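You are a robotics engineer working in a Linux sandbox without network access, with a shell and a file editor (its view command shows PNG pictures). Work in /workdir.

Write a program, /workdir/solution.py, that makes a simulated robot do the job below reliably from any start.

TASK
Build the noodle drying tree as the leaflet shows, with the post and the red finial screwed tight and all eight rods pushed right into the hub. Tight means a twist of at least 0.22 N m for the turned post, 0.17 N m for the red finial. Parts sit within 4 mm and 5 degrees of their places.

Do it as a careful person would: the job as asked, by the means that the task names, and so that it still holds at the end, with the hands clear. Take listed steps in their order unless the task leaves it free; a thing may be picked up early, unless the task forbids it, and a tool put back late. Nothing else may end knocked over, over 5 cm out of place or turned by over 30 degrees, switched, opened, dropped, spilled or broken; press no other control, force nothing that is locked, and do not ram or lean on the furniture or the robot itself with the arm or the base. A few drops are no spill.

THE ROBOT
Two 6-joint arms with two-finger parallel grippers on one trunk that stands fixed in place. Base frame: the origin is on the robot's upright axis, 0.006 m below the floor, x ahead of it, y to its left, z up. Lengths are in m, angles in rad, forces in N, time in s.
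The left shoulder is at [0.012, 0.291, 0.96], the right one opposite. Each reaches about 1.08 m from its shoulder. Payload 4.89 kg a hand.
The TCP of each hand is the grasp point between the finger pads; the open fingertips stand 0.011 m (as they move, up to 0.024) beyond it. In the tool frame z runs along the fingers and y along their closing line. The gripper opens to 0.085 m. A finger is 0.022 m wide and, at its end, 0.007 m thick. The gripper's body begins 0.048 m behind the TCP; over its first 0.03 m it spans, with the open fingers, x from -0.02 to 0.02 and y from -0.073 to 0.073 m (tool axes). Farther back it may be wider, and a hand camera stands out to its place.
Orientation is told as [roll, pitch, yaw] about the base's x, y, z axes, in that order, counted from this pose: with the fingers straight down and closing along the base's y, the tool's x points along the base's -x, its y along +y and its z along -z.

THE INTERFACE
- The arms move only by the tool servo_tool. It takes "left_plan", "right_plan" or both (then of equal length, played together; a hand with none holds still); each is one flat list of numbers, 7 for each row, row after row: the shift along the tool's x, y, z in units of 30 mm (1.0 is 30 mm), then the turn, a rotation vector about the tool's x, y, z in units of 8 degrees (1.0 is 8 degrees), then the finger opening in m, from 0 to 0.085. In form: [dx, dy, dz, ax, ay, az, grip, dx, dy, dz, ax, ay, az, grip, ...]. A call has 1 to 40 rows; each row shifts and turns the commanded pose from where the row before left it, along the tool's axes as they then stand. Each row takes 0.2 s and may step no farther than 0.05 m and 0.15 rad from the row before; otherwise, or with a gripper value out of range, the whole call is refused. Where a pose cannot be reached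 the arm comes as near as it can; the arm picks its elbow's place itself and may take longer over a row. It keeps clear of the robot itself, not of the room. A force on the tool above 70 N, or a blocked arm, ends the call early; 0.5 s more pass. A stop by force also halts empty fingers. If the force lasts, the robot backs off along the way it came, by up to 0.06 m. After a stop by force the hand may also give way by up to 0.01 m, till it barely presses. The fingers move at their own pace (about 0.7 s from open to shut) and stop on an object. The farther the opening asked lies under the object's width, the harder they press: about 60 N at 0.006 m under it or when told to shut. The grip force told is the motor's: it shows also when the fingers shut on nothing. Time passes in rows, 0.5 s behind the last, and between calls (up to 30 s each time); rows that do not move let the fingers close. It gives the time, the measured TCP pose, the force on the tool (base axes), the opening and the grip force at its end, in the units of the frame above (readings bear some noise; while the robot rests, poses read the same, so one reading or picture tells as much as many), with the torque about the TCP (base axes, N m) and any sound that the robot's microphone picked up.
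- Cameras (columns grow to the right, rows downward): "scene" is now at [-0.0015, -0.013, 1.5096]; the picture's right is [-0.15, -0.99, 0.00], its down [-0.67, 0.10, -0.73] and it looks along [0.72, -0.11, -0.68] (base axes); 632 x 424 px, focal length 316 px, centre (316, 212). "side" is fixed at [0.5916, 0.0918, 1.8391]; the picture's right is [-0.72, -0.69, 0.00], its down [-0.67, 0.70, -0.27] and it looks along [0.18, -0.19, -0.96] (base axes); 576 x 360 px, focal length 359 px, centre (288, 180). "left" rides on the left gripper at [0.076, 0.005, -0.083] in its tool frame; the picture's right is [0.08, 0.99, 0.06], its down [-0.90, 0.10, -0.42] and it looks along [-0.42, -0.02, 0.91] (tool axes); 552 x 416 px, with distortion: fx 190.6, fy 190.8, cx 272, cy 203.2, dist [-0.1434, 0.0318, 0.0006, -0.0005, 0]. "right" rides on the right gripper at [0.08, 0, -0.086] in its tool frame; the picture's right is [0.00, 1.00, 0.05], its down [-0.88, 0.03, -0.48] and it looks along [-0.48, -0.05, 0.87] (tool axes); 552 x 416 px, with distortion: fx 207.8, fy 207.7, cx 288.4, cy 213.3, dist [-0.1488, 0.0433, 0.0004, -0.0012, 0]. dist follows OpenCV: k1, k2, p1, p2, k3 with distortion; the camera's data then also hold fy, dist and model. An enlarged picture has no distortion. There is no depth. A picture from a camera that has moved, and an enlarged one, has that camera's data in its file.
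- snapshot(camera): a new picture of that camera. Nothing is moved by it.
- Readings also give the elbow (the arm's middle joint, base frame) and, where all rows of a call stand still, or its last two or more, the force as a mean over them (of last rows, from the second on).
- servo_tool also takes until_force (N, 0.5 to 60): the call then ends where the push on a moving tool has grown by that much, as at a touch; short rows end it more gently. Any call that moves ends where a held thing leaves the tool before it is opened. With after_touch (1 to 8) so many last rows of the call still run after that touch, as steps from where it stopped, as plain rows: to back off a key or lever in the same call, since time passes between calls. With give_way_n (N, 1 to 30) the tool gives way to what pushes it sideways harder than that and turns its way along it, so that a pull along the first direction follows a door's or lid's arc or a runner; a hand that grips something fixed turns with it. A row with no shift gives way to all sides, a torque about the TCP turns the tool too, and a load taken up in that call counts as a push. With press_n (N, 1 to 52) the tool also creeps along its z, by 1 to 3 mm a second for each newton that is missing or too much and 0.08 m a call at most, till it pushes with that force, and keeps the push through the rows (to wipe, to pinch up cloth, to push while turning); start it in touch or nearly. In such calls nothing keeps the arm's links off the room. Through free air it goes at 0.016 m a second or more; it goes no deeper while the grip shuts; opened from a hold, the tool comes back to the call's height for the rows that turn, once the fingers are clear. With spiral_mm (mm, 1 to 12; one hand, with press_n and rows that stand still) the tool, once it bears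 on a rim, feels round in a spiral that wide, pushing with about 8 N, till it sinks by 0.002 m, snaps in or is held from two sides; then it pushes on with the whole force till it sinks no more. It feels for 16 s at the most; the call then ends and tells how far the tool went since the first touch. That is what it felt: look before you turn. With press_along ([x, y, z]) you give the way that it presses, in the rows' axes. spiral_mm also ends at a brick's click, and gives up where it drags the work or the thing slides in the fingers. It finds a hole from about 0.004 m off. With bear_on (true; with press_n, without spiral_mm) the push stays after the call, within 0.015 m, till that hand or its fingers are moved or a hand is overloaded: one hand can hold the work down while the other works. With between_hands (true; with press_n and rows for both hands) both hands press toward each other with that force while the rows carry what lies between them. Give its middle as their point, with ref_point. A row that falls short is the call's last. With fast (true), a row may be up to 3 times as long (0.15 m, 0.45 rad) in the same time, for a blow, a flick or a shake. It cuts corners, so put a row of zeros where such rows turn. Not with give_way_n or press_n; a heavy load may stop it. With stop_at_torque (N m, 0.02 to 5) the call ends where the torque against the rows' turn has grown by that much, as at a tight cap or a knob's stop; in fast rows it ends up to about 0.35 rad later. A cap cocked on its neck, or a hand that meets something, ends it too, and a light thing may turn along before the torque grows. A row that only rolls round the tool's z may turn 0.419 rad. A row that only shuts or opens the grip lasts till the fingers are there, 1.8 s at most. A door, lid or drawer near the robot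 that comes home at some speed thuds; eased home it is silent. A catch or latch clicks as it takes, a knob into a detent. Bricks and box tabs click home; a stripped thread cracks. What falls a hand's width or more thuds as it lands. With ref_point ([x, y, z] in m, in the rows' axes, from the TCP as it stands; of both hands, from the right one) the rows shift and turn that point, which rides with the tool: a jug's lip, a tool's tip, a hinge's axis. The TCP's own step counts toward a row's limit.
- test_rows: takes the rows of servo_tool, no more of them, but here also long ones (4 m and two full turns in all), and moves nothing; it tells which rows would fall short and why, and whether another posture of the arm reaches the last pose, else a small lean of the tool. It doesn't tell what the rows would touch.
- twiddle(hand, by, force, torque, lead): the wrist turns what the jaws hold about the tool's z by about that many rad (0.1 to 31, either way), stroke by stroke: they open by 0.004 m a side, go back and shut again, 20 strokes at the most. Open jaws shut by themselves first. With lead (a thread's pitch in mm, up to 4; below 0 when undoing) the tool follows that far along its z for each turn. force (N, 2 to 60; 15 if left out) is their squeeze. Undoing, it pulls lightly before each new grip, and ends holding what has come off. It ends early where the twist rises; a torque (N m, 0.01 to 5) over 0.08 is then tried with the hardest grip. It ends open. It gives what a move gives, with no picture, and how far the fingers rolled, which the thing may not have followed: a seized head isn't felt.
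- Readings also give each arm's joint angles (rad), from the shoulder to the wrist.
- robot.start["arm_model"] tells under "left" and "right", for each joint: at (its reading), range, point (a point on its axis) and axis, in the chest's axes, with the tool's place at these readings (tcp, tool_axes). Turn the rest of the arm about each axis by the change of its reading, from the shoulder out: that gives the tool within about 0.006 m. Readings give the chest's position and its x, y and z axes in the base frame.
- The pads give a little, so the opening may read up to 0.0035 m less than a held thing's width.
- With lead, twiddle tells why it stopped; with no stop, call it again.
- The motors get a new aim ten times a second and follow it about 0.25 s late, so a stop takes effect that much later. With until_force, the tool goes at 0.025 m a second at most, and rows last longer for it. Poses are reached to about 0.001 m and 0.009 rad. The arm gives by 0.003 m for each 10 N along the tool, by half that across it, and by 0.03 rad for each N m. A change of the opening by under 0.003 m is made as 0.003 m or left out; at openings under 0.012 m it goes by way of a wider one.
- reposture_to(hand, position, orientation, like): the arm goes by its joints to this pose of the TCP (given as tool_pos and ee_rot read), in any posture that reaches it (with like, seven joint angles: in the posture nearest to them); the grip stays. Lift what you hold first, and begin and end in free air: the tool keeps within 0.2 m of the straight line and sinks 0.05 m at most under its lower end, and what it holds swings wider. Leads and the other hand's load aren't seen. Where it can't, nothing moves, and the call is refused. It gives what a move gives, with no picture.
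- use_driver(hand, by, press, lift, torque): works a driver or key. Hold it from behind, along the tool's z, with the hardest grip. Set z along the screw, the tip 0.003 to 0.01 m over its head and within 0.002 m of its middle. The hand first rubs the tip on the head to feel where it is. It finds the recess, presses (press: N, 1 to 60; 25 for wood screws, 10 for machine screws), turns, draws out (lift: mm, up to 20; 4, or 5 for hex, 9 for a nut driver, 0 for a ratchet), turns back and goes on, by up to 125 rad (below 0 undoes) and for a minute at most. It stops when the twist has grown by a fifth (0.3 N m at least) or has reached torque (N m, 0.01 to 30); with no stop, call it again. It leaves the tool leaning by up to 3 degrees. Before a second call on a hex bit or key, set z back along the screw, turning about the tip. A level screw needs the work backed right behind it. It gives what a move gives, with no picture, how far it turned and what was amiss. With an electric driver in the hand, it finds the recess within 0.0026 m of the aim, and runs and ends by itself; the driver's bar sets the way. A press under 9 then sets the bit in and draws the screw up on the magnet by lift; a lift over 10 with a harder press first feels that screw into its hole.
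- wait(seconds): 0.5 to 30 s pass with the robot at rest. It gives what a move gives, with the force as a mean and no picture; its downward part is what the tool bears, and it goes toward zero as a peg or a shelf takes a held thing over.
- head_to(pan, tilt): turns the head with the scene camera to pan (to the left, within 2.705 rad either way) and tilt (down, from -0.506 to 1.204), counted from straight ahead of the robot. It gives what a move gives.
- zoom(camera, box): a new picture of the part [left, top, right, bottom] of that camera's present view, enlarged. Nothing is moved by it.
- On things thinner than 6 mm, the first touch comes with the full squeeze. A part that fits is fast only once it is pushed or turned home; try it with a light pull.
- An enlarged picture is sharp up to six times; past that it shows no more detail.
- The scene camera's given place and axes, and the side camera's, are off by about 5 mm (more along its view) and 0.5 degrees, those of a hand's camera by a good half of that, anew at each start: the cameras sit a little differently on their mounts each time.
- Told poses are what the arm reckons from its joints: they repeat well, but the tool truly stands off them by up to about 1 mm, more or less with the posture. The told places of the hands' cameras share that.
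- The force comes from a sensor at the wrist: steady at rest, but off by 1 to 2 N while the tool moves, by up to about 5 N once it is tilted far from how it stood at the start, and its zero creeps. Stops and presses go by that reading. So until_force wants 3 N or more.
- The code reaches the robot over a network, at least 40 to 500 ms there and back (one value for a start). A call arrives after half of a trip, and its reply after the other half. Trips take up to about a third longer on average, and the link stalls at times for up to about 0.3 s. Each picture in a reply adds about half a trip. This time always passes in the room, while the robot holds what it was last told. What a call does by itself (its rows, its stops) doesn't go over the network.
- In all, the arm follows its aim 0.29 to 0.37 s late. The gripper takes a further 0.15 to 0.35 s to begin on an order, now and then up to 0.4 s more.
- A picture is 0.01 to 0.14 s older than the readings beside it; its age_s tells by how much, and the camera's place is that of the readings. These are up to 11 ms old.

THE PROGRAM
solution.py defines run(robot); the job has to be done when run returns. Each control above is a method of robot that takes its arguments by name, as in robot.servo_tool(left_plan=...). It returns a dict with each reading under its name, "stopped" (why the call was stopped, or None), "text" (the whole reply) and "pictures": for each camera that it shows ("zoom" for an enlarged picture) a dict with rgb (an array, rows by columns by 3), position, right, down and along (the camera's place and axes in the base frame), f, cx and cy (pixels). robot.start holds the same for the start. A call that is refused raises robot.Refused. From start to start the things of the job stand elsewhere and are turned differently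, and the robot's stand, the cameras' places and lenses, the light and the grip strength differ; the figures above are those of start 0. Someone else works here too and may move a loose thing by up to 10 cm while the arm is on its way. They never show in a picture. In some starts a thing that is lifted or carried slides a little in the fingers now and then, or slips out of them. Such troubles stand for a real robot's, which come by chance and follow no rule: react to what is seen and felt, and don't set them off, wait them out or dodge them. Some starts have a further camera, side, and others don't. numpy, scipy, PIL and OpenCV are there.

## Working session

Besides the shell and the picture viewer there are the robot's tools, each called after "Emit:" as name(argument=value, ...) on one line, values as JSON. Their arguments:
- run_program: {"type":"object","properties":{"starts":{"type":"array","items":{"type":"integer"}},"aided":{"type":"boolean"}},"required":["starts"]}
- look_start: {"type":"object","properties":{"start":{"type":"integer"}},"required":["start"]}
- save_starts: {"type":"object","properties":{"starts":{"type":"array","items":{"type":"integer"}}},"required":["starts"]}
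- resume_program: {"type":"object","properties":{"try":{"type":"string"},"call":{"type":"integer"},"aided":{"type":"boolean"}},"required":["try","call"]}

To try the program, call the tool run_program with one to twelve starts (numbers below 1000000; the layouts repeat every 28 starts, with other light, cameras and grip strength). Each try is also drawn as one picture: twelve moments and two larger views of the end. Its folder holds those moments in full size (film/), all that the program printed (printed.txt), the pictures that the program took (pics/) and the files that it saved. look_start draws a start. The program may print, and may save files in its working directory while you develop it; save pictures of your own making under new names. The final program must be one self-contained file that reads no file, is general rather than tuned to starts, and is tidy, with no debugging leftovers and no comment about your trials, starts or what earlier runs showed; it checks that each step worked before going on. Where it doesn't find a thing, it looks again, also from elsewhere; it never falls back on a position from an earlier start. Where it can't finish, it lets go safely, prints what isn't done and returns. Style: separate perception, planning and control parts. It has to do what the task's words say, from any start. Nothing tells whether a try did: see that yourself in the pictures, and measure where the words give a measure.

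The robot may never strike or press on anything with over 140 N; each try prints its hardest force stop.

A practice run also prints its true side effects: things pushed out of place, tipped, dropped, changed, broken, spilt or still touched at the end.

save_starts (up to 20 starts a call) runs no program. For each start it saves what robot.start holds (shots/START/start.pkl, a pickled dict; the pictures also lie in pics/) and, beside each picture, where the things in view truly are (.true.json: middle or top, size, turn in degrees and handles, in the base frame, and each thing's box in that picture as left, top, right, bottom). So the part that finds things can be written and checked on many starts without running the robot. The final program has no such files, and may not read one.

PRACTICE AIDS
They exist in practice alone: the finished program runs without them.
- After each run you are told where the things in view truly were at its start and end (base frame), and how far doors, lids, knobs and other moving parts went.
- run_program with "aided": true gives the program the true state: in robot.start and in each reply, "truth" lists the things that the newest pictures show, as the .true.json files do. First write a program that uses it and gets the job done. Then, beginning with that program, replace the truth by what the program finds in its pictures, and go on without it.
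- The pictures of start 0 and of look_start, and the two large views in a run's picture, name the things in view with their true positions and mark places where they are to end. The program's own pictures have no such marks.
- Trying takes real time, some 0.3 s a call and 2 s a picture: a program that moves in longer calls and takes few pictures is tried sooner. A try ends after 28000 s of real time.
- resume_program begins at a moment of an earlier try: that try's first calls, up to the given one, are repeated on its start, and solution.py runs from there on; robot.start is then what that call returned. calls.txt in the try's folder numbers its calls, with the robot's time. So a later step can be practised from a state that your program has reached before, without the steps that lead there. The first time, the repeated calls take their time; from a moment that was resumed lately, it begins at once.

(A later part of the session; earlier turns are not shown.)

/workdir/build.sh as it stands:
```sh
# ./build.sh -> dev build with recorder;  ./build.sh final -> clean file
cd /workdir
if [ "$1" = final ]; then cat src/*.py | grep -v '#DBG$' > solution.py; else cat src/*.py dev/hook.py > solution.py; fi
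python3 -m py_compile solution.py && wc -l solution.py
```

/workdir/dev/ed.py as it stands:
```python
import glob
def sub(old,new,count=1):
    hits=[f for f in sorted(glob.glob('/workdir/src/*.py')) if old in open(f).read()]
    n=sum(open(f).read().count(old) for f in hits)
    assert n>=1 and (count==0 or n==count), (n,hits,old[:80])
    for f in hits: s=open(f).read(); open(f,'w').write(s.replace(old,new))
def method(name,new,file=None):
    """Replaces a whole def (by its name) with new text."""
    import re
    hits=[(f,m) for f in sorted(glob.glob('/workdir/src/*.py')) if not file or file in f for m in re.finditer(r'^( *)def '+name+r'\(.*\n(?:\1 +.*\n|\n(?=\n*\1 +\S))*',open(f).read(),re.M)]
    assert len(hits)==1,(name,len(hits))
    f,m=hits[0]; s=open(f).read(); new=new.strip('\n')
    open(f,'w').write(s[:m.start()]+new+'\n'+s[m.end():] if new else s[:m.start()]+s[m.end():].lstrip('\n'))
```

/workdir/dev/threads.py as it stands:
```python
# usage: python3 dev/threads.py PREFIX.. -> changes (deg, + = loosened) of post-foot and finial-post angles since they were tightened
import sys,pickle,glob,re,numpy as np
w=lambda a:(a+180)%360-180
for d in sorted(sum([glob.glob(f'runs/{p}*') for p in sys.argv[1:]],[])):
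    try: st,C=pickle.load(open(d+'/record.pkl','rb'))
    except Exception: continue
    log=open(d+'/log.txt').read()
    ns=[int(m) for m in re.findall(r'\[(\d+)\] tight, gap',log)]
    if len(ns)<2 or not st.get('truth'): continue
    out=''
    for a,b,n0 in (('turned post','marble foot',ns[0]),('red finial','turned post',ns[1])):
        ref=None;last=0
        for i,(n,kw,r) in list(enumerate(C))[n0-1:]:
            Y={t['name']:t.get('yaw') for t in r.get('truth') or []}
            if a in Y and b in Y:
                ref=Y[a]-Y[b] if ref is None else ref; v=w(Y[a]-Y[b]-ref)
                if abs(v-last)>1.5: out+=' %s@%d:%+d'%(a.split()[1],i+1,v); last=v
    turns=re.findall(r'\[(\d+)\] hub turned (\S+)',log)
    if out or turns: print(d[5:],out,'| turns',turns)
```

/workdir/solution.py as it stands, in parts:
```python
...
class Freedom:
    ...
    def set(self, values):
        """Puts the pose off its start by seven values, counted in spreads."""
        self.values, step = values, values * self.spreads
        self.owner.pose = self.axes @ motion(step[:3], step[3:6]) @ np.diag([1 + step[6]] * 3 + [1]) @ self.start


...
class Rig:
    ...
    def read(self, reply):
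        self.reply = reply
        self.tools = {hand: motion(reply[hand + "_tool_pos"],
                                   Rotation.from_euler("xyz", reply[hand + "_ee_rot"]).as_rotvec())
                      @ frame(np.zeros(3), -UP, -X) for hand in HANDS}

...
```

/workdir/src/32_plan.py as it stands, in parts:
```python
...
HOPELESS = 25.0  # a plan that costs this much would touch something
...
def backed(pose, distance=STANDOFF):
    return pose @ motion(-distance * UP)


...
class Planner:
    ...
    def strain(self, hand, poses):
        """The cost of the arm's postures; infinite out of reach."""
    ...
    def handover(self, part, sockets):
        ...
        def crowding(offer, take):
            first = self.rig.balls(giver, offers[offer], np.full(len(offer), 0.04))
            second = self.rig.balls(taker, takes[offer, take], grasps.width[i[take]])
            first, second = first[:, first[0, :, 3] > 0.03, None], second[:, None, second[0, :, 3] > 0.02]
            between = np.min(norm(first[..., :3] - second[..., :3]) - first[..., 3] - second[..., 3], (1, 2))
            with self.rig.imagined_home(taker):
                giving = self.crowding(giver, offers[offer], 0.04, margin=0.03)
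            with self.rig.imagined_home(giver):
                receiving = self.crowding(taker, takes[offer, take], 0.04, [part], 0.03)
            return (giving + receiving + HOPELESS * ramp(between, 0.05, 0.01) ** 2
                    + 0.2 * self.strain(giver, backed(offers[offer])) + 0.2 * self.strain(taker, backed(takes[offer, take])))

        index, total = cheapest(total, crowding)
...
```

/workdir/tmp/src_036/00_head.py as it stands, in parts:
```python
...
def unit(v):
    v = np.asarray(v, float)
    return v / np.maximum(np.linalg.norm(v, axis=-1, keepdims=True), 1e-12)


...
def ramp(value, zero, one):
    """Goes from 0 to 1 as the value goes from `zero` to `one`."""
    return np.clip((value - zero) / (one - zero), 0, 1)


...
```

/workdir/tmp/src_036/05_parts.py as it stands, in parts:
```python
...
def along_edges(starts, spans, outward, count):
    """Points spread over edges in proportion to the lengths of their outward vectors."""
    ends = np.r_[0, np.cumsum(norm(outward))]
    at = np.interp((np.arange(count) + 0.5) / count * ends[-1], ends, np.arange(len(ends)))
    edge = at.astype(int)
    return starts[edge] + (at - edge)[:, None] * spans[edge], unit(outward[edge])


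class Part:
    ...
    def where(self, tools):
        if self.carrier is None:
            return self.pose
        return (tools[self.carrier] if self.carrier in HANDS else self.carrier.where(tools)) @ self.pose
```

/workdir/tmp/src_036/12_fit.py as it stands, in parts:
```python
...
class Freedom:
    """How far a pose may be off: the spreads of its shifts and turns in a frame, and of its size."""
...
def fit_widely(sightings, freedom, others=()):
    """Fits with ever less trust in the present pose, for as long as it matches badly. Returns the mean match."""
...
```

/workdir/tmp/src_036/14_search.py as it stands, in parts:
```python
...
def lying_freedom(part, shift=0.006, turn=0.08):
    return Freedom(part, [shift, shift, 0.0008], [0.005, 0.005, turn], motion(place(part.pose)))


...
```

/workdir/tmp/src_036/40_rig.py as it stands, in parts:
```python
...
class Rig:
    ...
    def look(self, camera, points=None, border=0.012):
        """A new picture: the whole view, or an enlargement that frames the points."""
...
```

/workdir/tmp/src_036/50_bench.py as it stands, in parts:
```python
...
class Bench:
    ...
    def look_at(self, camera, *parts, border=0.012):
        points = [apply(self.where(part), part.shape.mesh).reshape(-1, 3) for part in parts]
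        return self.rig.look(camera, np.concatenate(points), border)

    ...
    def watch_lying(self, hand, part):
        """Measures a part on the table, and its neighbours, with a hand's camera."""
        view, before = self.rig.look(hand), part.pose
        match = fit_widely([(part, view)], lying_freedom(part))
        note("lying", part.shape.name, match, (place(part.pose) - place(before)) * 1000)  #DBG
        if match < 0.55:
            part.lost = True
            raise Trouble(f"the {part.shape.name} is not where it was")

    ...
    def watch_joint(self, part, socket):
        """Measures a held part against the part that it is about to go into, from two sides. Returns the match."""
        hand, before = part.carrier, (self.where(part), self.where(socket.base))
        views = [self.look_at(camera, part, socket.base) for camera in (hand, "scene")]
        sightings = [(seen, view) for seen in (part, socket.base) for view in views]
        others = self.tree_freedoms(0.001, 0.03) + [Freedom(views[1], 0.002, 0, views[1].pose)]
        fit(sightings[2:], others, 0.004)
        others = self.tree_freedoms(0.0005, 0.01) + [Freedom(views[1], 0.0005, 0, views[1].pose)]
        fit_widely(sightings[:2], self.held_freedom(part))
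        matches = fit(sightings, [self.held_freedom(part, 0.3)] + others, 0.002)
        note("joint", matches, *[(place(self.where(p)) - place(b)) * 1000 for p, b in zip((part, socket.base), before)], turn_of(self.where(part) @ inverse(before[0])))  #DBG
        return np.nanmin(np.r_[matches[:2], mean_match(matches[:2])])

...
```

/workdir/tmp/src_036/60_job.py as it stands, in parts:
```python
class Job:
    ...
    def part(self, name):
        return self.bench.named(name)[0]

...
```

```bash
cd /workdir
cat src/10_view.py src/12_fit.py src/14_search.py
```

```text
# ======================================================================================
# Perception
# ======================================================================================

class Lens:
    """What is learnt about a camera: how it sits against its told pose, and how it shows white."""

    def __init__(self):
        self.pose, self.white = np.eye(4), np.ones(3)


class View:
    """One picture with its camera's model, the robot's tools and body (as balls) at that time, and the known parts."""

    def __init__(self, picture, lens, tools=None, balls=np.zeros((0, 4)), parts=()):
        self.lens, self.tools, self.balls, self.parts = lens, tools, balls, parts
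        self.rgb = cv2.GaussianBlur((picture["rgb"] / lens.white).astype(np.float32), (0, 0), 0.7)
        self.size = np.array(self.rgb.shape[1::-1])
        self.pose = frame(picture["position"], picture["along"], picture["right"])
        self.focal = np.array([picture["f"], picture.get("fy", picture["f"])])
        self.centre = np.array([picture["cx"], picture["cy"]]) - 0.5
        self.dist = picture.get("dist")

    @property
    def eye(self):
        return place(self.pose @ self.lens.pose)

    def to_pixels(self, flat):
        if self.dist is not None:
            k1, k2, p1, p2, k3 = self.dist
            x, y = flat[..., 0], flat[..., 1]
            r2 = np.minimum(x * x + y * y, 6.0)
            radial = 1 + r2 * (k1 + r2 * (k2 + r2 * k3))
            flat = np.stack([x * radial + 2 * p1 * x * y + p2 * (r2 + 2 * x * x),
                             y * radial + 2 * p2 * x * y + p1 * (r2 + 2 * y * y)], -1)
        return flat * self.focal + self.centre

    def project(self, points):
        local = apply(inverse(self.pose @ self.lens.pose), points)
        depth = local[..., 2:]
        return np.where(depth > 0.01, self.to_pixels(local[..., :2] / np.maximum(depth, 0.01)), -1e4)

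    def frames(self, points):
        pixels = self.project(points)
        return np.all((pixels >= 2) & (pixels <= self.size - 3), -1)

    def shows(self, points, owner=None):
        """Which of the points are in the picture and not behind the robot, nor behind a part other than their owner."""
        shown = self.frames(points) & ~behind_balls(points, self.eye, self.balls)
        for part in self.parts if owner else ():
            if part is not owner and not part.lost:
                inward = inverse(part.where(self.tools))
                shown &= ~part.shape.hides(apply(inward, points), apply(inward, self.eye))
        return shown

    def colours_at(self, points):
        return sample(self.rgb, self.project(points))

    @cached_property
    def table_tone(self):
        tone = np.log(self.rgb[::3, ::3].mean(-1) + 6)
        return np.average(tone, weights=likeness("green", self.rgb[::3, ::3]) + 1e-3)

    def evidence(self, colour, points):
        """How well the picture matches a material at these points, by hue and by brightness."""
        rgb = self.colours_at(points)
        tone = np.log(rgb.mean(-1) + 6) - self.table_tone
        limits = {"white": (0.0, 0.5), "beech": (-0.4, 0.6), "walnut": (0.4, -0.3)}.get(colour, (-1.0, -0.4))
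        return likeness(colour, rgb) * ramp(tone, *limits)

    def bare_table(self):
        """A mask of the pixels that show the table's even green."""
        logs = np.log(cv2.GaussianBlur(self.rgb, (0, 0), 0.7) + 6)
        hue = logs[..., :2] - logs[..., 1:]
        green = likeness("green", self.rgb) > 0.9
        usual = np.median(hue[green], 0) if green.any() else np.ones(2)
        tone = logs.mean(-1)
        uneven = np.abs(tone - (cv2.medianBlur(np.uint8(44 * tone), 9) + 0.5) / 44) > 0.07
        covered = np.uint8(uneven | (norm(hue - usual) > 0.5 * norm(usual)) | (np.abs(tone - self.table_tone) > 0.7))
        # Glass shows only as thin, broken edges: fill in what lies between such.
        thin = covered & ~cv2.dilate(cv2.erode(covered, np.ones((8, 8))), np.ones((15, 15)))
        return np.float32(1 - (covered | cv2.morphologyEx(thin, cv2.MORPH_CLOSE, np.ones((19, 19)))))


def balance_white(view, foot):
    """Takes the marble foot in a picture as that camera's white."""
    white = np.median(view.colours_at(apply(foot.pose, 0.5 * foot.shape.mesh[-2:-1]))[0], 0) * view.lens.white
    view.lens.white = white / white.mean()


def behind_balls(points, eye, balls):
    """Which of the points lie behind, or nearly behind, one of the balls (x, y, z, radius)."""
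    centres = balls[:, :3] - eye
    along = unit(points - eye) @ centres.T
    depth = np.clip(along, 0, norm(points - eye)[..., None])
    crossed = norm(centres) ** 2 + depth * (depth - 2 * along) < (1.1 * balls[:, 3] - 0.0005) ** 2
    return np.any(crossed & (norm(centres) > balls[:, 3] + 0.015), -1)


def sample(image, pixels):
    """Bilinear samples of an image at a two-dimensional array of pixel positions; zero outside."""
    return cv2.remap(image, np.clip(pixels, -10, 1e4).astype(np.float32), None, cv2.INTER_LINEAR)


def likeness(colour, rgb):
    """How well pixels match the hue of a material, from 0 to 1."""
    red, green, blue = np.moveaxis(np.log(rgb + 6), -1, 0)
    redness, warmth = red - green, red - blue
    if colour == "green":
        return ramp(redness, -0.04, -0.12) * ramp(green - blue, -0.16, -0.08)
    if colour == "red":
        return ramp(redness, 0.35, 0.65)
    if colour in ("beech", "oak", "walnut"):
        return ramp(warmth, 0.05, 0.22) * ramp(redness, -0.04, 0.04) * ramp(redness, 0.85, 0.6)
    if colour == "white":
        return ramp(np.abs(redness), 0.22, 0.1) * ramp(np.abs(warmth), 0.4, 0.22) * ramp(green, 4.0, 4.6)
    return ramp(np.maximum(red, green), 5.5, 3.3)


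Edges = namedtuple("Edges", "points pixels normals spread share")
GOOD_MATCH = 0.72  # the share of its outline by which a part is recognised


def find_edges(part, view, reach):
    """Looks across the part's expected outline, up to `reach` to either side, for its edges."""
    pose = part.where(view.tools)
    local, outward = part.shape.outline(apply(inverse(pose), view.eye), 240)
    shown = view.shows(apply(pose, local), part)
    local, outward = local[shown], outward[shown]
    if len(local) < 24:
        return None
    pixels = view.project(apply(pose, local))
    per_metre = (view.project(apply(pose, local + 1e-4 * outward)) - pixels) / 1e-4
    along = np.cross(outward, unit(apply(inverse(pose), view.eye) - local))
    normals = unit(view.project(apply(pose, local + 1e-4 * along)) - pixels)[:, ::-1] * [1, -1]
    span = np.maximum(reach * norm(per_metre), 2.5)[:, None]
    step = np.maximum(span / 20, 0.7)
    offsets = step * np.arange(-24, 25)
    across = pixels[:, None] + offsets[..., None] * normals[:, None]
    sideways = normals[:, None, ::-1] * [1, -1]
    colours = np.mean([sample(view.rgb, across + shift * sideways) for shift in (-1.2, 0, 1.2)], 0)
    own = np.maximum(likeness(part.shape.colour, colours), 0.4 * (part.shape.colour == "red"))  # gloss hides the red
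    change = np.sqrt(colours[:, 2:] + 6) - np.sqrt(colours[:, :-2] + 6)
    contrast = norm(change - 0.6 * change.mean(-1, keepdims=True))
    before, middle, after = contrast[:, 2:-4], contrast[:, 3:-3], contrast[:, 4:-2]
    offsets = offsets[:, 4:-4]
    score = (np.sqrt(ramp(middle, 0.15, 1.5)) * own[:, 1:-7] * (1 - 0.6 * own[:, 7:-1])
             * (middle >= before) * (middle > after) * (np.abs(offsets) <= span) * (1 - 0.5 * (offsets / span) ** 2)
             * np.all((across[:, 4:-4] > 1.5) & (across[:, 4:-4] < view.size - 2.5), -1))
    best = np.arange(len(local)), score.argmax(1)
    peak = 0.5 * (after[best] - before[best]) / np.maximum(2 * middle[best] - before[best] - after[best], 1e-6)
    found = score[best] > 0.1
    pixels = pixels + (offsets[best] + peak * step[:, 0])[:, None] * normals
    spread = np.hypot(0.35, 0.00012 * norm(per_metre))
    ends = np.abs(outward[:, 2]) > 0.4
    weight = np.where(ends, np.clip(0.5 * np.sum(~ends) / max(ends.sum(), 4), 1, None), 1)
    return Edges(local[found], pixels[found], normals[found], spread[found], weight[found] / weight.sum())


def edge_errors(part, view, edges):
    offsets = view.project(apply(part.where(view.tools), edges.points)) - edges.pixels
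    return np.sum(offsets * edges.normals, -1) / edges.spread


class Freedom:
    """How far a pose may be off: the spreads of its shifts and turns in a frame, and of its size."""

    def __init__(self, owner, shift, turn, axes=np.eye(4), growth=0.0):
        self.owner, self.axes, self.start = owner, axes, inverse(axes) @ owner.pose
        self.spreads = np.r_[np.broadcast_to(shift, 3), np.broadcast_to(turn, 3), growth]
        self.values = np.zeros(7)

    def nudge(self, index, amount):
        self.set(self.values + amount * np.eye(7)[index])

    def set(self, values):
        """Puts the pose off its start by seven values, counted in spreads."""
        self.values, step = values, values * self.spreads
        self.owner.pose = self.axes @ motion(step[:3], step[3:6]) @ np.diag([1 + step[6]] * 3 + [1]) @ self.start


def fit(sightings, freedoms, reach, stiffness=1.0):
    """Moves the free poses till the outlines lie on the edges in the pictures.

    Sightings are (part, view) pairs. Returns for each the share of its visible outline that matches, or NaN
    if it is hidden. Blur and shading make an outline seem a little wider or narrower, so each may swell.
    """
    unknowns = [(freedom, index) for freedom in freedoms for index in np.flatnonzero(freedom.spreads)]
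    prior = np.r_[np.full(len(unknowns), stiffness ** 2), np.ones(len(sightings))]
    for span in np.geomspace(reach, 0.0006, 3 + int(np.log2(reach / 0.001))):
        found = [(part, view, find_edges(part, view, span)) for part, view in sightings]

        def errors():
            return np.concatenate([[0.0]] + [edge_errors(*item) for item in found if item[2]])

        error, slopes = errors(), []
        for freedom, index in unknowns:
            freedom.nudge(index, 0.01)
            slopes.append((errors() - error) / 0.01)
            freedom.nudge(index, -0.01)
        owners = np.r_[-1, np.repeat(np.arange(len(found)), [len(edges.share) if edges else 0 for *_, edges in found])]
        slopes = np.array(slopes + [owners == number for number in range(len(found))], float)
        values = np.r_[[freedom.values[index] for freedom, index in unknowns], np.zeros(len(found))]
        step = np.zeros(len(slopes))
        for tolerance in np.geomspace(1 + np.percentile(np.abs(error), 85), 1.5, 8):
            weighted = slopes * 0.15 / (1 + ((error + step @ slopes) / tolerance) ** 2) ** 1.5
            step = -np.linalg.solve(weighted @ slopes.T + np.diag(prior), weighted @ error + prior * values)
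        for (freedom, index), amount in zip(unknowns, step):
            freedom.nudge(index, amount)
    return np.array([item[2].share @ (np.abs(edge_errors(*item)) < 3) if item[2] else np.nan for item in found])


def mean_match(matches):
    return np.nansum(matches) / max(np.sum(np.isfinite(matches)), 1)


def colour_contrast(part, view, poses):
    """For each pose, how much more the part's colour shows just inside its outline than just outside."""
    rim, outward = part.shape.outline(apply(inverse(part.where(view.tools)), view.eye), 120)
    inside, outside = (np.einsum("nij,kj->nki", poses[:, :3, :3], rim + shift * outward) + place(poses)[:, None]
                       for shift in (-0.003, 0.003))
    return np.mean(view.evidence(part.shape.colour, inside) - view.evidence(part.shape.colour, outside), 1)


def fit_widely(sightings, freedom, others=()):
    """Fits with ever less trust in the present pose, for as long as it matches badly. Returns the mean match."""
    freedoms, best = [freedom, *others], (-1.0, None)

    def starts():
        yield np.zeros(7), 5.0
        yield np.zeros(7), 1.0
        trials, poses = np.random.default_rng(0).uniform(-2.5, 2.5, (2500, 7)), []
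        for values in trials:
            freedom.set(values)
            poses.append([part.where(view.tools) for part, view in sightings])
        scores = sum(colour_contrast(*pair, column) for pair, column in zip(sightings, np.swapaxes(poses, 0, 1)))
        for values in trials[np.argsort(-scores)[:6]]:
            yield values, 1.0

    for values, stiffness in starts():
        for each in freedoms:
            each.set(values * (each is freedom))
        matches = fit(sightings, freedoms, 0.003 if stiffness > 1 else 0.008, stiffness)
        if mean_match(matches) > best[0] + 0.04:
            best = mean_match(matches), [each.values.copy() for each in freedoms]
        if best[0] > (0.96 if stiffness > 1 else 0.82) and not np.any(matches < 0.5):
            break
    for each, values in zip(freedoms, best[1]):
        each.set(values)
    return best[0]


def level_grid(low, high, cell):
    """Points of a level grid between two corners, at the height of the first."""
    x, y = np.meshgrid(np.arange(low[0], high[0], cell), np.arange(low[1], high[1], cell), indexing="ij")
    return np.stack([x, y, np.full_like(x, low[2])], -1)


def shadow(shape, pose, eye, cell):
    """A mask, centred on the part, of what it covers of the level plane through its middle."""
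    rays = apply(pose, shape.mesh) - eye
    cast = (eye + rays * (pose[2, 3] - eye[2]) / np.minimum(rays[..., 2:], -0.02) - place(pose))[..., 1::-1] / cell
    half = int(np.abs(cast).max()) + 5
    mask = np.zeros((2 * half + 1, 2 * half + 1), np.uint8)
    for band in np.concatenate([cast[:-1], cast[1:]], 1):
        cv2.fillConvexPoly(mask, cv2.convexHull(np.round(16 * (band + half)).astype(np.int32)), 1, shift=4)
    return mask


def resting_poses(shape, rests, most=1000):
    """For each way that the part can lie: its poses over the origin, at about so many distinct headings at most."""
    for tilt, height in rests:
        period = 2 * np.pi / (shape.kind.sides if tilt % 180 == 0 else 2 if shape.name == "rod" else 1)
        step = max(max(0.01, 0.4 * shape.radius * (tilt % 180 > 0)) / shape.extent, period / most)
        yaws = np.arange(0, period, step)
        yield motion(UP * height * shape.size / 1000, yaws[:, None] * UP) @ motion(turn=np.radians(tilt) * Y)


def guesses(shape, rests, view, table, centre, radius, count):
    """The likeliest resting poses of a part within `radius` of a spot, from patches of its colour."""
    cell, found = 0.003, []
    middle = np.r_[centre[:2], table.height]
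    for poses in resting_poses(shape, rests):
        poses = motion(middle) @ poses
        grid = level_grid(place(poses[0]) - (radius + shape.extent) * (X + Y), middle + radius + shape.extent, cell)
        evidence = view.evidence(shape.colour, grid).astype(np.float32)
        margin = np.minimum(table.margin(grid), table.margin(table.behind(grid, view.eye)))
        allowed = (margin > 0.012) & (norm(grid - place(poses[0])) < radius)
        scores = []
        for pose in poses:
            inside = shadow(shape, pose, view.eye, cell)
            around = cv2.dilate(inside, np.ones((5, 5), np.uint8)) - inside
            scores.append(cv2.filter2D(evidence, -1, np.float32(inside / inside.sum() - around / around.sum())))
        best = np.max(scores, 0) * allowed
        for i, j in np.argwhere((best == ndimage.maximum_filter(best, 11)) & (best > 0.15)):
            pose = poses[np.argmax([score[i, j] for score in scores])]
            found.append((best[i, j], motion(grid[i, j] - place(pose)) @ pose))
    return [pose for _, pose in sorted(found, key=lambda item: -item[0])[:count]]


def lying_freedom(part, shift=0.006, turn=0.08):
    return Freedom(part, [shift, shift, 0.0008], [0.005, 0.005, turn], motion(place(part.pose)))


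def colour_share(part, view):
    """How much of the part's expected area has its colour; what is hidden counts half against it."""
    pose = part.where(view.tools)
    rim, _ = part.shape.outline(apply(inverse(pose), view.eye), 60)
    inner = apply(pose, np.concatenate([rim * share for share in (0.3, 0.6, 0.8)]))
    shown = view.shows(inner, part)
    return np.average(view.evidence(part.shape.colour, inner[None])[0] * shown, weights=1 + shown)


def recognise(shape, rests, view, table, centre, radius, least=GOOD_MATCH):
    """The parts of this shape that lie near a spot, best match first; one may be there twice."""
    fitted = []
    for pose in guesses(shape, rests, view, table, centre, radius, 6):
        part = Part(shape, pose)
        match = fit([(part, view)], [lying_freedom(part)], 0.006)[0]
        if 0.35 < match < 0.8:
            match = fit_widely([(part, view)], lying_freedom(part))
        if match > least and colour_share(part, view) > 0.45 and view.frames(apply(part.pose, shape.mesh)).all():
            fitted.append((match, part))
    return [part for _, part in sorted(fitted, key=lambda item: -item[0])]


def fit_loose(part, eye, views, foot):
    """Fits a loose part that has been seen from one eye only. Returns its match.

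    It most likely lies in one of its rests, on the table or on the foot. Else it leans on something:
    about as it first seemed to, or any other way.
    """
    shape, seen, spot = part.shape, part.pose, place(part.pose)
    rising, sightings, fits = (eye - spot) / (eye - spot)[2], [(part, view) for view in views], []

    def enter(match, bonus):
        surface = apply(inverse(foot.pose) @ part.pose, shape.mesh)
        sunk = np.minimum(foot.shape.distance(surface), surface[..., 2] + foot.shape.half).min() < -0.004
        fits.append((match * (not sunk), bonus, part.pose))

    for pose, side in itertools.product(np.concatenate(list(resting_poses(shape, shape.kind.rests, 12))), (-1, 1)):
        centre = spot + (foot.pose[2, 3] + side * foot.shape.half + pose[2, 3] - spot[2]) * rising
        if (side > 0) == (norm((centre - place(foot.pose))[:2]) < foot.shape.radius):
            part.pose = motion(centre - place(pose), bearing(axis(seen)) * UP) @ pose
            freedom = Freedom(part, [0.005, 0.005, 0.0003], [0.005, 0.005, 0.2], motion(centre))
            enter(mean_match(fit(sightings, [freedom], 0.01)), 0.2)
    part.pose = seen
    enter(fit_widely(sightings, Freedom(part, [0.002, 0.002, 0.02], [0.15, 0.15, 0.03], frame(spot, rising, X))), 0.05)
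    raised = max(motion(np.arange(-0.02, 0.05, 0.005)[:, None] * rising) @ seen,
                 key=lambda pose: sum(colour_share(Part(shape, pose), view) for view in views))
    for direction in filter(any, itertools.product((0, 1, -1), repeat=3)):
        part.pose = raised @ frame(np.zeros(3), direction, X + 0.01 * Y)
        freedom = Freedom(part, 0.01, 0.3, part.pose)
        fit(sightings, [freedom], 0.012)
        enter(mean_match(fit(sightings, [freedom], 0.012)), 0.0)
    match, _, part.pose = max(fits, key=lambda item: item[0] + item[1])
    return match and mean_match(fit(sightings, [Freedom(view, 0.001, 0, view.pose) for view in views], 0.003))


def coincide(shape, pose, other, view):
    """Whether a part at this pose would be the same patch of the picture as another, known part."""
    known = other.where(view.tools)
    rays = apply(pose, np.linspace(-0.8, 0.8, 9)[:, None] * shape.half * UP) - view.eye
    spine = view.eye + rays * (known[2, 3] - view.eye[2]) / rays[:, 2:]
    inside = other.shape.distance(apply(inverse(known), spine)) < 0.002
    return inside.mean() > 0.5 and (other.shape.name != "foot" or shape.name == "foot")


class Table:
    """The green top: its height, its outline, and the other things that stand on it."""

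    CELL, LAYER, TALLEST = 0.004, 0.008, 0.3

    def __init__(self, height):
        self.height, self.space, self.tops = height, None, None
        self.pose, self.half, self.grid = motion((1.0, 0, height)), np.array([0.5, 1.0]), None

    def measure(self, view, height):
        self.height = height
        self.grid = level_grid((0.3, -1.2, height), (1.6, 1.2), self.CELL)
        green = ndimage.binary_opening(likeness("green", view.colours_at(self.grid)) > 0.5, iterations=2)
        labels, count = ndimage.label(green)
        if not count:
            raise Trouble("the table is not in sight")
        top = self.grid[labels == 1 + np.bincount(labels.ravel())[1:].argmax()]
        centre, sides, angle = cv2.minAreaRect(np.float32(top[:, :2]))
        self.pose, self.half = motion((*centre, height), np.radians(angle) * UP), np.array(sides) / 2
        self.grid = level_grid(top.min(0) - 0.1 * (X + Y), top.max(0) + 0.1, self.CELL)

    def margin(self, points):
        """How far points lie inside the table's edge."""
        return np.min(self.half - np.abs(apply(inverse(self.pose), points)[..., :2]), -1)

    def behind(self, points, eye):
        """Where the lines of sight through points meet the table's plane."""
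        return eye + (points - eye) * (self.height - eye[2]) / (points - eye)[..., 2:]

    def map_clutter(self, views, parts):
        """Finds where something other than the parts hides the green, and how tall it can be at most."""
        masks = [view.bare_table() for view in views]
        covered = self.margin(self.grid) > 0.025
        for view, mask in zip(views, masks):
            covered &= sample(mask, view.project(self.grid)) < 0.5
        racks = np.zeros_like(covered)
        for part in parts:
            distance = part.shape.distance(apply(inverse(part.pose), self.grid * (1, 1, 0) + part.pose[2, 3] * UP))
            if part.shape.name == "rod":
                racks |= covered & (distance < 0.045)
            else:
                covered &= distance > 0.02
        things = ndimage.binary_opening(covered & ~racks, np.ones((4, 4)))
        levels = np.arange(0.02, self.TALLEST, self.LAYER)
        columns = self.grid[things][:, None] + levels[:, None] * UP
        solid, witnesses = np.ones(columns.shape[:2], bool), 0
        for view, mask in zip(views, masks):
            solid &= sample(cv2.erode(mask, np.ones((5, 5))), view.project(columns)) < 0.5
            shown = np.stack([view.shows(layer) for layer in columns.swapaxes(0, 1)], 1)
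            witnesses += shown & (self.margin(self.behind(columns, view.eye)) > 0.02)
        solid &= (witnesses >= 2) | np.logical_and.accumulate(solid, 1)
        self.tops = racks * self.LAYER
        self.tops[things] = np.max(solid * levels, 1, initial=0.02) + self.LAYER
        self.slope_leaflet(things)
        self.tops = np.maximum(self.tops, ndimage.maximum_filter(self.tops * (self.tops > 0.1), 7))
        self.measure_space()

    def measure_space(self):
        """Tabulates the distance to the clutter; it is negative inside."""
        levels = np.arange(0, self.TALLEST + 0.15, self.LAYER)[:, None, None]
        filled = (levels <= self.tops) & (self.tops > 0)

        def distance_to(cells):
            flat = np.array([cv2.distanceTransform(np.uint8(~layer), cv2.DIST_L2, 0) for layer in cells])
            squares = (flat.clip(0, 1000) * self.CELL) ** 2
            return np.sqrt(np.dstack([np.min(squares + np.float32(levels - level) ** 2, 0) for level in levels]))

        self.space = distance_to(filled) - np.maximum(distance_to(~filled) - self.CELL, 0)

    def slope_leaflet(self, things):
        """The widest thing is the leaflet, a card that leans back by 30 degrees."""
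        labels, _ = ndimage.label(things)
        card = labels == 1 + np.bincount(labels.ravel(), minlength=2)[1:].argmax()
        if card.sum() * self.CELL ** 2 > 0.025:
            depth = self.grid[card] @ heading(wrap(bearing(axis(self.pose, 0)), np.pi / 2))
            self.tops[card] = np.minimum(self.tops[card], 1.8 * (depth - depth.min()))

    def distance(self, points):
        """How far points are from the table and from the clutter on it."""
        top = self.height + self.TALLEST * (self.space is None)
        distance = np.maximum(points[..., 2] - top, -0.03 - self.margin(points))
        if self.space is None:
            return distance
        cells = np.moveaxis((points - self.grid[0, 0]) / (self.CELL, self.CELL, self.LAYER), -1, 0)
        return np.minimum(distance, ndimage.map_coordinates(self.space, cells, order=1, mode="nearest"))
```

```bash
cd /workdir && ./build.sh final && awk 'length>120{print FILENAME": "FNR": "length": "$0}' solution.py; python3 -m pyflakes solution.py 2>&1 | head; python3 - <<'E'
import ast,re
s=open('/workdir/solution.py').read(); t=ast.parse(s)
names=set()
for n in ast.walk(t):
    if isinstance(n,(ast.FunctionDef,ast.ClassDef)): names.add(n.name)
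    if isinstance(n,ast.Name): names.add(n.id)
    if isinstance(n,ast.arg): names.add(n.arg)
    if isinstance(n,ast.alias): names.add(n.asname or n.name)
    if isinstance(n,ast.Attribute) and isinstance(n.ctx,ast.Store): names.add(n.attr)
import builtins
print([n for n in names if len(re.findall(r'\b'+n+r'\b',s))<2 and not hasattr(builtins,n)])
# unused locals / args
for f in ast.walk(t):
    if isinstance(f,ast.FunctionDef):
        st={n.id for n in ast.walk(f) if isinstance(n,ast.Name) and isinstance(n.ctx,ast.Store)}|{a.arg for a in f.args.args}
        ld={n.id for n in ast.walk(f) if isinstance(n,ast.Name) and isinstance(n.ctx,ast.Load)}
        u=st-ld-{'_','self'}
        if u: print(f.name,u)
E
```

```text
2102 solution.py
solution.py: 252: 122:         points, outward = along_edges(starts, spans, np.cross(spans, unit(eye - starts)) * sense[sense != 0, None], count)
solution.py: 1087: 125:                     + 0.2 * self.strain(giver, backed(offers[offer])) + 0.2 * self.strain(taker, backed(takes[offer, take])))
solution.py: 1501: 121:         freedoms += [Freedom(foot, 0.02, 0, foot.pose, 0.05), Freedom(rig.lenses["scene"], [0.003, 0.003, 0.009], 0.006)]
python3.13: No module named pyflakes
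['run']
watch_lying {'before'}
watch_joint {'before'}
```

```bash
cd /workdir && python3 - <<'E'
import sys; sys.path.insert(0,'dev')
from ed import *
sub('''        points, outward = along_edges(starts, spans, np.cross(spans, unit(eye - starts)) * sense[sense != 0, None], count)
''','''        across = np.cross(spans, unit(eye - starts)) * sense[sense != 0, None]
        points, outward = along_edges(starts, spans, across, count)
''')
sub('''            return (giving + receiving + HOPELESS * ramp(between, 0.05, 0.01) ** 2
                    + 0.2 * self.strain(giver, backed(offers[offer])) + 0.2 * self.strain(taker, backed(takes[offer, take])))
''','''            parting = self.strain(giver, backed(offers[offer])) + self.strain(taker, backed(takes[offer, take]))
            return giving + receiving + 0.2 * parting + HOPELESS * ramp(between, 0.05, 0.01) ** 2
''')
sub('''        freedoms += [Freedom(foot, 0.02, 0, foot.pose, 0.05), Freedom(rig.lenses["scene"], [0.003, 0.003, 0.009], 0.006)]
''','''        freedoms.append(Freedom(foot, 0.02, 0, foot.pose, 0.05))
        freedoms.append(Freedom(rig.lenses["scene"], [0.003, 0.003, 0.009], 0.006))
''')
sub('''        view, before = self.rig.look(hand), part.pose
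        match = fit_widely([(part, view)], lying_freedom(part))
''','''        before = part.pose  #DBG
        match = fit_widely([(part, self.rig.look(hand))], lying_freedom(part))
''')
sub('''        hand, before = part.carrier, (self.where(part), self.where(socket.base))
        views = [self.look_at(camera, part, socket.base) for camera in (hand, "scene")]
''','''        before = self.where(part), self.where(socket.base)  #DBG
        views = [self.look_at(camera, part, socket.base) for camera in (part.carrier, "scene")]
''')
E
./build.sh && rm -rf tmp/src_037 && cp -r src tmp/src_037
```

```text
2184 solution.py
```

```bash
cd /workdir && ./build.sh final && grep -n "note(\|DBG" solution.py | head
```

```text
2102 solution.py
```

Emit:
run_program(starts=[20,21,22,23,24,25,26,27])

```text
start 20: the program ran to its end; ended at 1337 s after 505 calls; force stops 0; side effects: none; picture: runs/037_start20/film.png
truly, at the start (base frame, m): marble foot middle [0.804, 0.24, 0.754], turned 98.0 degrees; eight-sided hub middle [1.003, 0.077, 0.761], turned 95.0 degrees; drying rod middle [0.882, 0.673, 0.763], turned 70.0 degrees; drying rod middle [0.868, 0.633, 0.763], turned 70.0 degrees; drying rod middle [0.853, 0.592, 0.763], turned 70.0 degrees; drying rod middle [0.839, 0.551, 0.763], turned -110.0 degrees; drying rod middle [0.861, -0.046, 0.763], turned 102.0 degrees; drying rod middle [0.881, -0.105, 0.763], turned 101.0 degrees; drying rod middle [0.879, -0.131, 0.763], turned 102.0 degrees; drying rod middle [0.888, -0.173, 0.763], turned 102.0 degrees; turned post middle [1.084, 0.45, 0.757], turned -162.0 degrees; red finial middle [0.88, 0.04, 0.754], turned 27.0 degrees; tonic water can middle [0.688, 0.514, 0.797], turned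 28.0 degrees; rod rest middle [0.861, 0.613, 0.752], turned -110.0 degrees; rod rest middle [0.874, -0.109, 0.752], turned -78.0 degrees
truly, at the end (base frame, m): marble foot middle [0.804, 0.24, 0.754], turned 98.0 degrees; eight-sided hub middle [0.804, 0.239, 0.943], turned 93.0 degrees; drying rod middle [0.873, 0.315, 0.932], turned 138.0 degrees; drying rod middle [0.907, 0.243, 0.932], turned -88.0 degrees; drying rod middle [0.88, 0.171, 0.932], turned -132.0 degrees; drying rod middle [0.735, 0.164, 0.932], turned -43.0 degrees; drying rod middle [0.702, 0.235, 0.932], turned -86.0 degrees; drying rod middle [0.799, 0.341, 0.932], turned 3.0 degrees; drying rod middle [0.729, 0.308, 0.933], turned -129.0 degrees; drying rod middle [0.81, 0.137, 0.932], turned 3.0 degrees; turned post middle [0.804, 0.24, 0.867], turned -167.0 degrees; red finial middle [0.804, 0.24, 0.98], turned 74.0 degrees
The noodle drying tree is built.

start 21: the program ran to its end; ended at 1004 s after 442 calls; force stops 0; side effects: none; picture: runs/037_start21/film.png
truly, at the start (base frame, m): marble foot middle [0.707, 0.233, 0.753], turned 31.0 degrees; eight-sided hub middle [0.917, 0.211, 0.759], turned -30.0 degrees; drying rod middle [0.749, 0.711, 0.761], turned 126.0 degrees; drying rod middle [0.775, 0.676, 0.761], turned 126.0 degrees; drying rod middle [0.79, 0.637, 0.761], turned 126.0 degrees; drying rod middle [0.825, 0.609, 0.761], turned 126.0 degrees; drying rod middle [0.834, -0.034, 0.761], turned 126.0 degrees; drying rod middle [0.858, -0.068, 0.761], turned 126.0 degrees; drying rod middle [0.882, -0.102, 0.761], turned 126.0 degrees; drying rod middle [0.907, -0.136, 0.761], turned 126.0 degrees; turned post middle [0.846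, 0.436, 0.756], turned -27.0 degrees; red finial middle [0.771, 0.055, 0.753], turned -79.0 degrees; post block middle [0.794, 0.473, 0.75], turned -126.0 degrees; rod rest middle [0.87, -0.084, 0.75], turned -54.0 degrees; caster sugar pack middle [0.527, 0.691, 0.823], turned 98.0 degrees; rod rest middle [0.787, 0.66, 0.75], turned -54.0 degrees
truly, at the end (base frame, m): marble foot middle [0.696, 0.229, 0.753], turned 13.0 degrees; eight-sided hub middle [0.696, 0.229, 0.935], turned 137.0 degrees; drying rod middle [0.597, 0.226, 0.925], turned 92.0 degrees; drying rod middle [0.624, 0.296, 0.925], turned -132.0 degrees; drying rod middle [0.692, 0.328, 0.924], turned -177.0 degrees; drying rod middle [0.764, 0.301, 0.924], turned 137.0 degrees; drying rod middle [0.795, 0.232, 0.924], turned 92.0 degrees; drying rod middle [0.767, 0.16, 0.924], turned 46.0 degrees; drying rod middle [0.7, 0.13, 0.924], turned 3.0 degrees; drying rod middle [0.629, 0.156, 0.924], turned -42.0 degrees; turned post middle [0.696, 0.229, 0.861], turned 168.0 degrees; red finial middle [0.696, 0.229, 0.97], turned -141.0 degrees
The noodle drying tree is built.

start 22: the program ran to its end; ended at 74 s after 122 calls; force stops 0; side effects: none; picture: runs/037_start22/film.png
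truly, at the start (base frame, m): marble foot middle [0.674, 0.025, 0.749], turned -40.0 degrees; eight-sided hub middle [0.864, -0.177, 0.756], turned -95.0 degrees; drying rod middle [0.899, 0.407, 0.758], turned 89.0 degrees; drying rod middle [0.898, 0.366, 0.758], turned 89.0 degrees; drying rod middle [0.898, 0.322, 0.758], turned 89.0 degrees; drying rod middle [0.897, 0.279, 0.758], turned 89.0 degrees; drying rod middle [0.679, -0.293, 0.758], turned 90.0 degrees; drying rod middle [0.679, -0.336, 0.758], turned 90.0 degrees; drying rod middle [0.68, -0.378, 0.758], turned 90.0 degrees; drying rod middle [0.68, -0.421, 0.758], turned 90.0 degrees; turned post middle [0.949, 0.062, 0.752], turned 126.0 degrees; red finial middle [0.687, -0.147, 0.749], turned -28.0 degrees; rod rest middle [0.679, -0.356, 0.747], turned -90.0 degrees
truly, at the end (base frame, m): marble foot middle [0.674, 0.025, 0.749], turned -40.0 degrees; eight-sided hub middle [0.864, -0.177, 0.756], turned -95.0 degrees; drying rod middle [0.899, 0.407, 0.758], turned 89.0 degrees; drying rod middle [0.898, 0.366, 0.758], turned 89.0 degrees; drying rod middle [0.898, 0.322, 0.758], turned 89.0 degrees; drying rod middle [0.897, 0.279, 0.758], turned 89.0 degrees; drying rod middle [0.679, -0.293, 0.758], turned 90.0 degrees; drying rod middle [0.679, -0.336, 0.758], turned 90.0 degrees; drying rod middle [0.68, -0.378, 0.758], turned 90.0 degrees; drying rod middle [0.68, -0.421, 0.758], turned 90.0 degrees; turned post middle [0.949, 0.062, 0.752], turned 126.0 degrees; red finial middle [0.687, -0.147, 0.749], turned -28.0 degrees
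Stopped because the foot was not found. Not done: finding the parts, screwing the post into the foot, putting the hub on the post, screwing the finial on, pushing rod 1 in, pushing rod 2 in, pushing rod 3 in, pushing rod 4 in, pushing rod 5 in, pushing rod 6 in, pushing rod 7 in, pushing rod 8 in, checking the rods.

start 23: the program ran to its end; ended at 1399 s after 558 calls; force stops 0; side effects: none; picture: runs/037_start23/film.png
truly, at the start (base frame, m): marble foot middle [0.756, 0.25, 0.746], turned -151.0 degrees; eight-sided hub middle [0.845, 0.019, 0.753], turned -11.0 degrees; drying rod middle [0.759, 0.577, 0.755], turned 129.0 degrees; drying rod middle [0.787, 0.542, 0.755], turned 129.0 degrees; drying rod middle [0.816, 0.507, 0.755], turned 129.0 degrees; drying rod middle [0.845, 0.471, 0.755], turned 129.0 degrees; drying rod middle [0.841, -0.128, 0.755], turned 96.0 degrees; drying rod middle [0.845, -0.173, 0.755], turned 96.0 degrees; drying rod middle [0.85, -0.218, 0.755], turned 96.0 degrees; drying rod middle [0.855, -0.264, 0.755], turned 96.0 degrees; turned post middle [0.977, 0.246, 0.75], turned -56.0 degrees; red finial middle [0.76, -0.031, 0.746], turned 36.0 degrees; rod rest middle [0.848, -0.195, 0.743], turned -84.0 degrees
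truly, at the end (base frame, m): marble foot middle [0.756, 0.25, 0.746], turned -151.0 degrees; eight-sided hub middle [0.756, 0.249, 0.945], turned -120.0 degrees; drying rod middle [0.784, 0.145, 0.933], turned 16.0 degrees; drying rod middle [0.702, 0.156, 0.933], turned -30.0 degrees; drying rod middle [0.85, 0.195, 0.933], turned 61.0 degrees; drying rod middle [0.861, 0.276, 0.933], turned 105.0 degrees; drying rod middle [0.652, 0.221, 0.933], turned -74.0 degrees; drying rod middle [0.811, 0.343, 0.933], turned -30.0 degrees; drying rod middle [0.729, 0.354, 0.933], turned 14.0 degrees; drying rod middle [0.663, 0.304, 0.934], turned -119.0 degrees; turned post middle [0.756, 0.25, 0.864], turned 151.0 degrees; red finial middle [0.756, 0.25, 0.983], turned -68.0 degrees
The noodle drying tree is built.

start 24: the program ran to its end; ended at 1209 s after 585 calls; force stops 0; side effects: none; picture: runs/037_start24/film.png
truly, at the start (base frame, m): marble foot middle [0.864, 0.127, 0.757], turned -74.0 degrees; eight-sided hub middle [0.926, -0.028, 0.764], turned -55.0 degrees; drying rod middle [0.634, 0.524, 0.766], turned 136.0 degrees; drying rod middle [0.666, 0.493, 0.766], turned 136.0 degrees; drying rod middle [0.699, 0.461, 0.766], turned 136.0 degrees; drying rod middle [0.731, 0.43, 0.766], turned 136.0 degrees; drying rod middle [0.762, -0.187, 0.766], turned 113.0 degrees; drying rod middle [0.779, -0.228, 0.766], turned 113.0 degrees; drying rod middle [0.797, -0.27, 0.766], turned 113.0 degrees; drying rod middle [0.814, -0.311, 0.766], turned 113.0 degrees; turned post middle [0.912, 0.332, 0.761], turned -64.0 degrees; red finial middle [0.662, -0.095, 0.757], turned 107.0 degrees; tonic water can middle [0.7,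 0.246, 0.799], turned 67.0 degrees; rod rest middle [0.682, 0.478, 0.754], turned -44.0 degrees; post block middle [0.843, 0.32, 0.754], turned -62.0 degrees; rod rest middle [0.787, -0.248, 0.754], turned -67.0 degrees
truly, at the end (base frame, m): marble foot middle [0.864, 0.127, 0.757], turned -74.0 degrees; eight-sided hub middle [0.864, 0.127, 0.954], turned -58.0 degrees; drying rod middle [0.954, 0.184, 0.943], turned 123.0 degrees; drying rod middle [0.887, 0.231, 0.942], turned 168.0 degrees; drying rod middle [0.968, 0.103, 0.942], turned 78.0 degrees; drying rod middle [0.76, 0.151, 0.942], turned -103.0 degrees; drying rod middle [0.807, 0.217, 0.943], turned -146.0 degrees; drying rod middle [0.773, 0.071, 0.942], turned -59.0 degrees; drying rod middle [0.841, 0.023, 0.942], turned -13.0 degrees; drying rod middle [0.922, 0.037, 0.942], turned 32.0 degrees; turned post middle [0.864, 0.127, 0.874], turned 12.0 degrees; red finial middle [0.864, 0.127, 0.992], turned 31.0 degrees
The noodle drying tree is built.

start 25: the program ran to its end; ended at 1135 s after 469 calls; force stops 0; side effects: none; picture: runs/037_start25/film.png
truly, at the start (base frame, m): marble foot middle [0.725, 0.207, 0.749], turned 82.0 degrees; eight-sided hub middle [0.887, 0.065, 0.757], turned 158.0 degrees; drying rod middle [0.812, 0.528, 0.759], turned 69.0 degrees; drying rod middle [0.795, 0.485, 0.759], turned 69.0 degrees; drying rod middle [0.779, 0.443, 0.759], turned 69.0 degrees; drying rod middle [0.763, 0.4, 0.759], turned 69.0 degrees; drying rod middle [0.933, -0.124, 0.759], turned 71.0 degrees; drying rod middle [0.918, -0.167, 0.759], turned 71.0 degrees; drying rod middle [0.904, -0.21, 0.759], turned 71.0 degrees; drying rod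 middle [0.889, -0.254, 0.759], turned 71.0 degrees; turned post middle [1.023, 0.265, 0.753], turned -86.0 degrees; red finial middle [0.749, 0.015, 0.749], turned 99.0 degrees; rod rest middle [0.788, 0.465, 0.747], turned -111.0 degrees; rod rest middle [0.911, -0.187, 0.747], turned -109.0 degrees
truly, at the end (base frame, m): marble foot middle [0.725, 0.207, 0.749], turned 82.0 degrees; eight-sided hub middle [0.725, 0.207, 0.949], turned -23.0 degrees; drying rod middle [0.768, 0.108, 0.937], turned -157.0 degrees; drying rod middle [0.767, 0.307, 0.937], turned -23.0 degrees; drying rod middle [0.826, 0.166, 0.937], turned -113.0 degrees; drying rod middle [0.826, 0.248, 0.937], turned 112.0 degrees; drying rod middle [0.625, 0.166, 0.937], turned -67.0 degrees; drying rod middle [0.626, 0.249, 0.938], turned -112.0 degrees; drying rod middle [0.684, 0.308, 0.938], turned -156.0 degrees; drying rod middle [0.684, 0.107, 0.937], turned -22.0 degrees; turned post middle [0.725, 0.207, 0.868], turned 85.0 degrees; red finial middle [0.725, 0.207, 0.988], turned 4.0 degrees
The noodle drying tree is built.

start 26: the program ran to its end; ended at 1258 s after 499 calls; force stops 0; side effects: none; picture: runs/037_start26/film.png
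truly, at the start (base frame, m): marble foot middle [0.714, 0.22, 0.762], turned -105.0 degrees; eight-sided hub middle [0.943, 0.148, 0.769], turned -53.0 degrees; drying rod middle [0.804, 0.674, 0.771], turned 61.0 degrees; drying rod middle [0.783, 0.636, 0.771], turned 61.0 degrees; drying rod middle [0.763, 0.598, 0.771], turned 61.0 degrees; drying rod middle [0.742, 0.56, 0.771], turned -119.0 degrees; drying rod middle [0.854, -0.035, 0.771], turned 89.0 degrees; drying rod middle [0.853, -0.078, 0.771], turned 89.0 degrees; drying rod middle [0.852, -0.121, 0.771], turned 89.0 degrees; drying rod middle [0.851, -0.164, 0.771], turned 89.0 degrees; turned post middle [0.767, 0.359, 0.766], turned -53.0 degrees; red finial middle [0.779, 0.086, 0.762], turned -165.0 degrees; tonic water can middle [0.539, 0.371, 0.805], turned -54.0 degrees; rod rest middle [0.773, 0.618, 0.759], turned -119.0 degrees; post block middle [0.825, 0.415, 0.759], turned -67.0 degrees; rod rest middle [0.853, -0.099, 0.759], turned -91.0 degrees
truly, at the end (base frame, m): marble foot middle [0.713, 0.22, 0.762], turned -105.0 degrees; eight-sided hub middle [0.714, 0.22, 0.95], turned -52.0 degrees; drying rod middle [0.815, 0.206, 0.938], turned -99.0 degrees; drying rod middle [0.632, 0.158, 0.939], turned 126.0 degrees; drying rod middle [0.776, 0.139, 0.939], turned -143.0 degrees; drying rod middle [0.7, 0.118, 0.939], turned -8.0 degrees; drying rod middle [0.727, 0.321, 0.939], turned 172.0 degrees; drying rod middle [0.794, 0.282, 0.939], turned -53.0 degrees; drying rod middle [0.652, 0.3, 0.938], turned -141.0 degrees; drying rod middle [0.613, 0.234, 0.939], turned -98.0 degrees; turned post middle [0.713, 0.22, 0.874], turned 53.0 degrees; red finial middle [0.713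, 0.22, 0.986], turned -57.0 degrees; tonic water can middle [0.539, 0.371, 0.805], turned -54.0 degrees
The noodle drying tree is built.

start 27: the program ran to its end; ended at 1077 s after 483 calls; force stops 0; side effects: none; picture: runs/037_start27/film.png
truly, at the start (base frame, m): marble foot middle [0.873, 0.366, 0.753], turned -74.0 degrees; eight-sided hub middle [0.915, 0.161, 0.759], turned 4.0 degrees; drying rod middle [0.722, 0.595, 0.761], turned 94.0 degrees; drying rod middle [0.725, 0.553, 0.761], turned 94.0 degrees; drying rod middle [0.728, 0.511, 0.761], turned 94.0 degrees; drying rod middle [0.731, 0.471, 0.761], turned 94.0 degrees; drying rod middle [0.775, 0.139, 0.761], turned 92.0 degrees; drying rod middle [0.777, 0.097, 0.761], turned 92.0 degrees; drying rod middle [0.779, 0.055, 0.761], turned 92.0 degrees; drying rod middle [0.78, 0.012, 0.761], turned 92.0 degrees; turned post middle [0.957, 0.544, 0.756], turned 62.0 degrees; red finial middle [0.683, 0.219, 0.753], turned -144.0 degrees; rod rest middle [0.778, 0.077, 0.75], turned -88.0 degrees; long life milk carton middle [0.873, -0.121, 0.823], turned 120.0 degrees; rod rest middle [0.727, 0.533, 0.75], turned -86.0 degrees
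truly, at the end (base frame, m): marble foot middle [0.873, 0.366, 0.753], turned -74.0 degrees; eight-sided hub middle [0.873, 0.366, 0.938], turned -77.0 degrees; drying rod middle [0.788, 0.42, 0.927], turned -122.0 degrees; drying rod middle [0.775, 0.345, 0.927], turned -77.0 degrees; drying rod middle [0.895, 0.268, 0.927], turned 14.0 degrees; drying rod middle [0.819, 0.281, 0.927], turned -33.0 degrees; drying rod middle [0.971, 0.387, 0.927], turned 104.0 degrees; drying rod middle [0.958, 0.312, 0.927], turned 57.0 degrees; drying rod middle [0.928, 0.45, 0.927], turned 147.0 degrees; drying rod middle [0.851, 0.464, 0.927], turned -167.0 degrees; turned post middle [0.873, 0.366, 0.863], turned -122.0 degrees; red finial middle [0.873, 0.366, 0.974], turned 63.0 degrees
The noodle drying tree is built.
```

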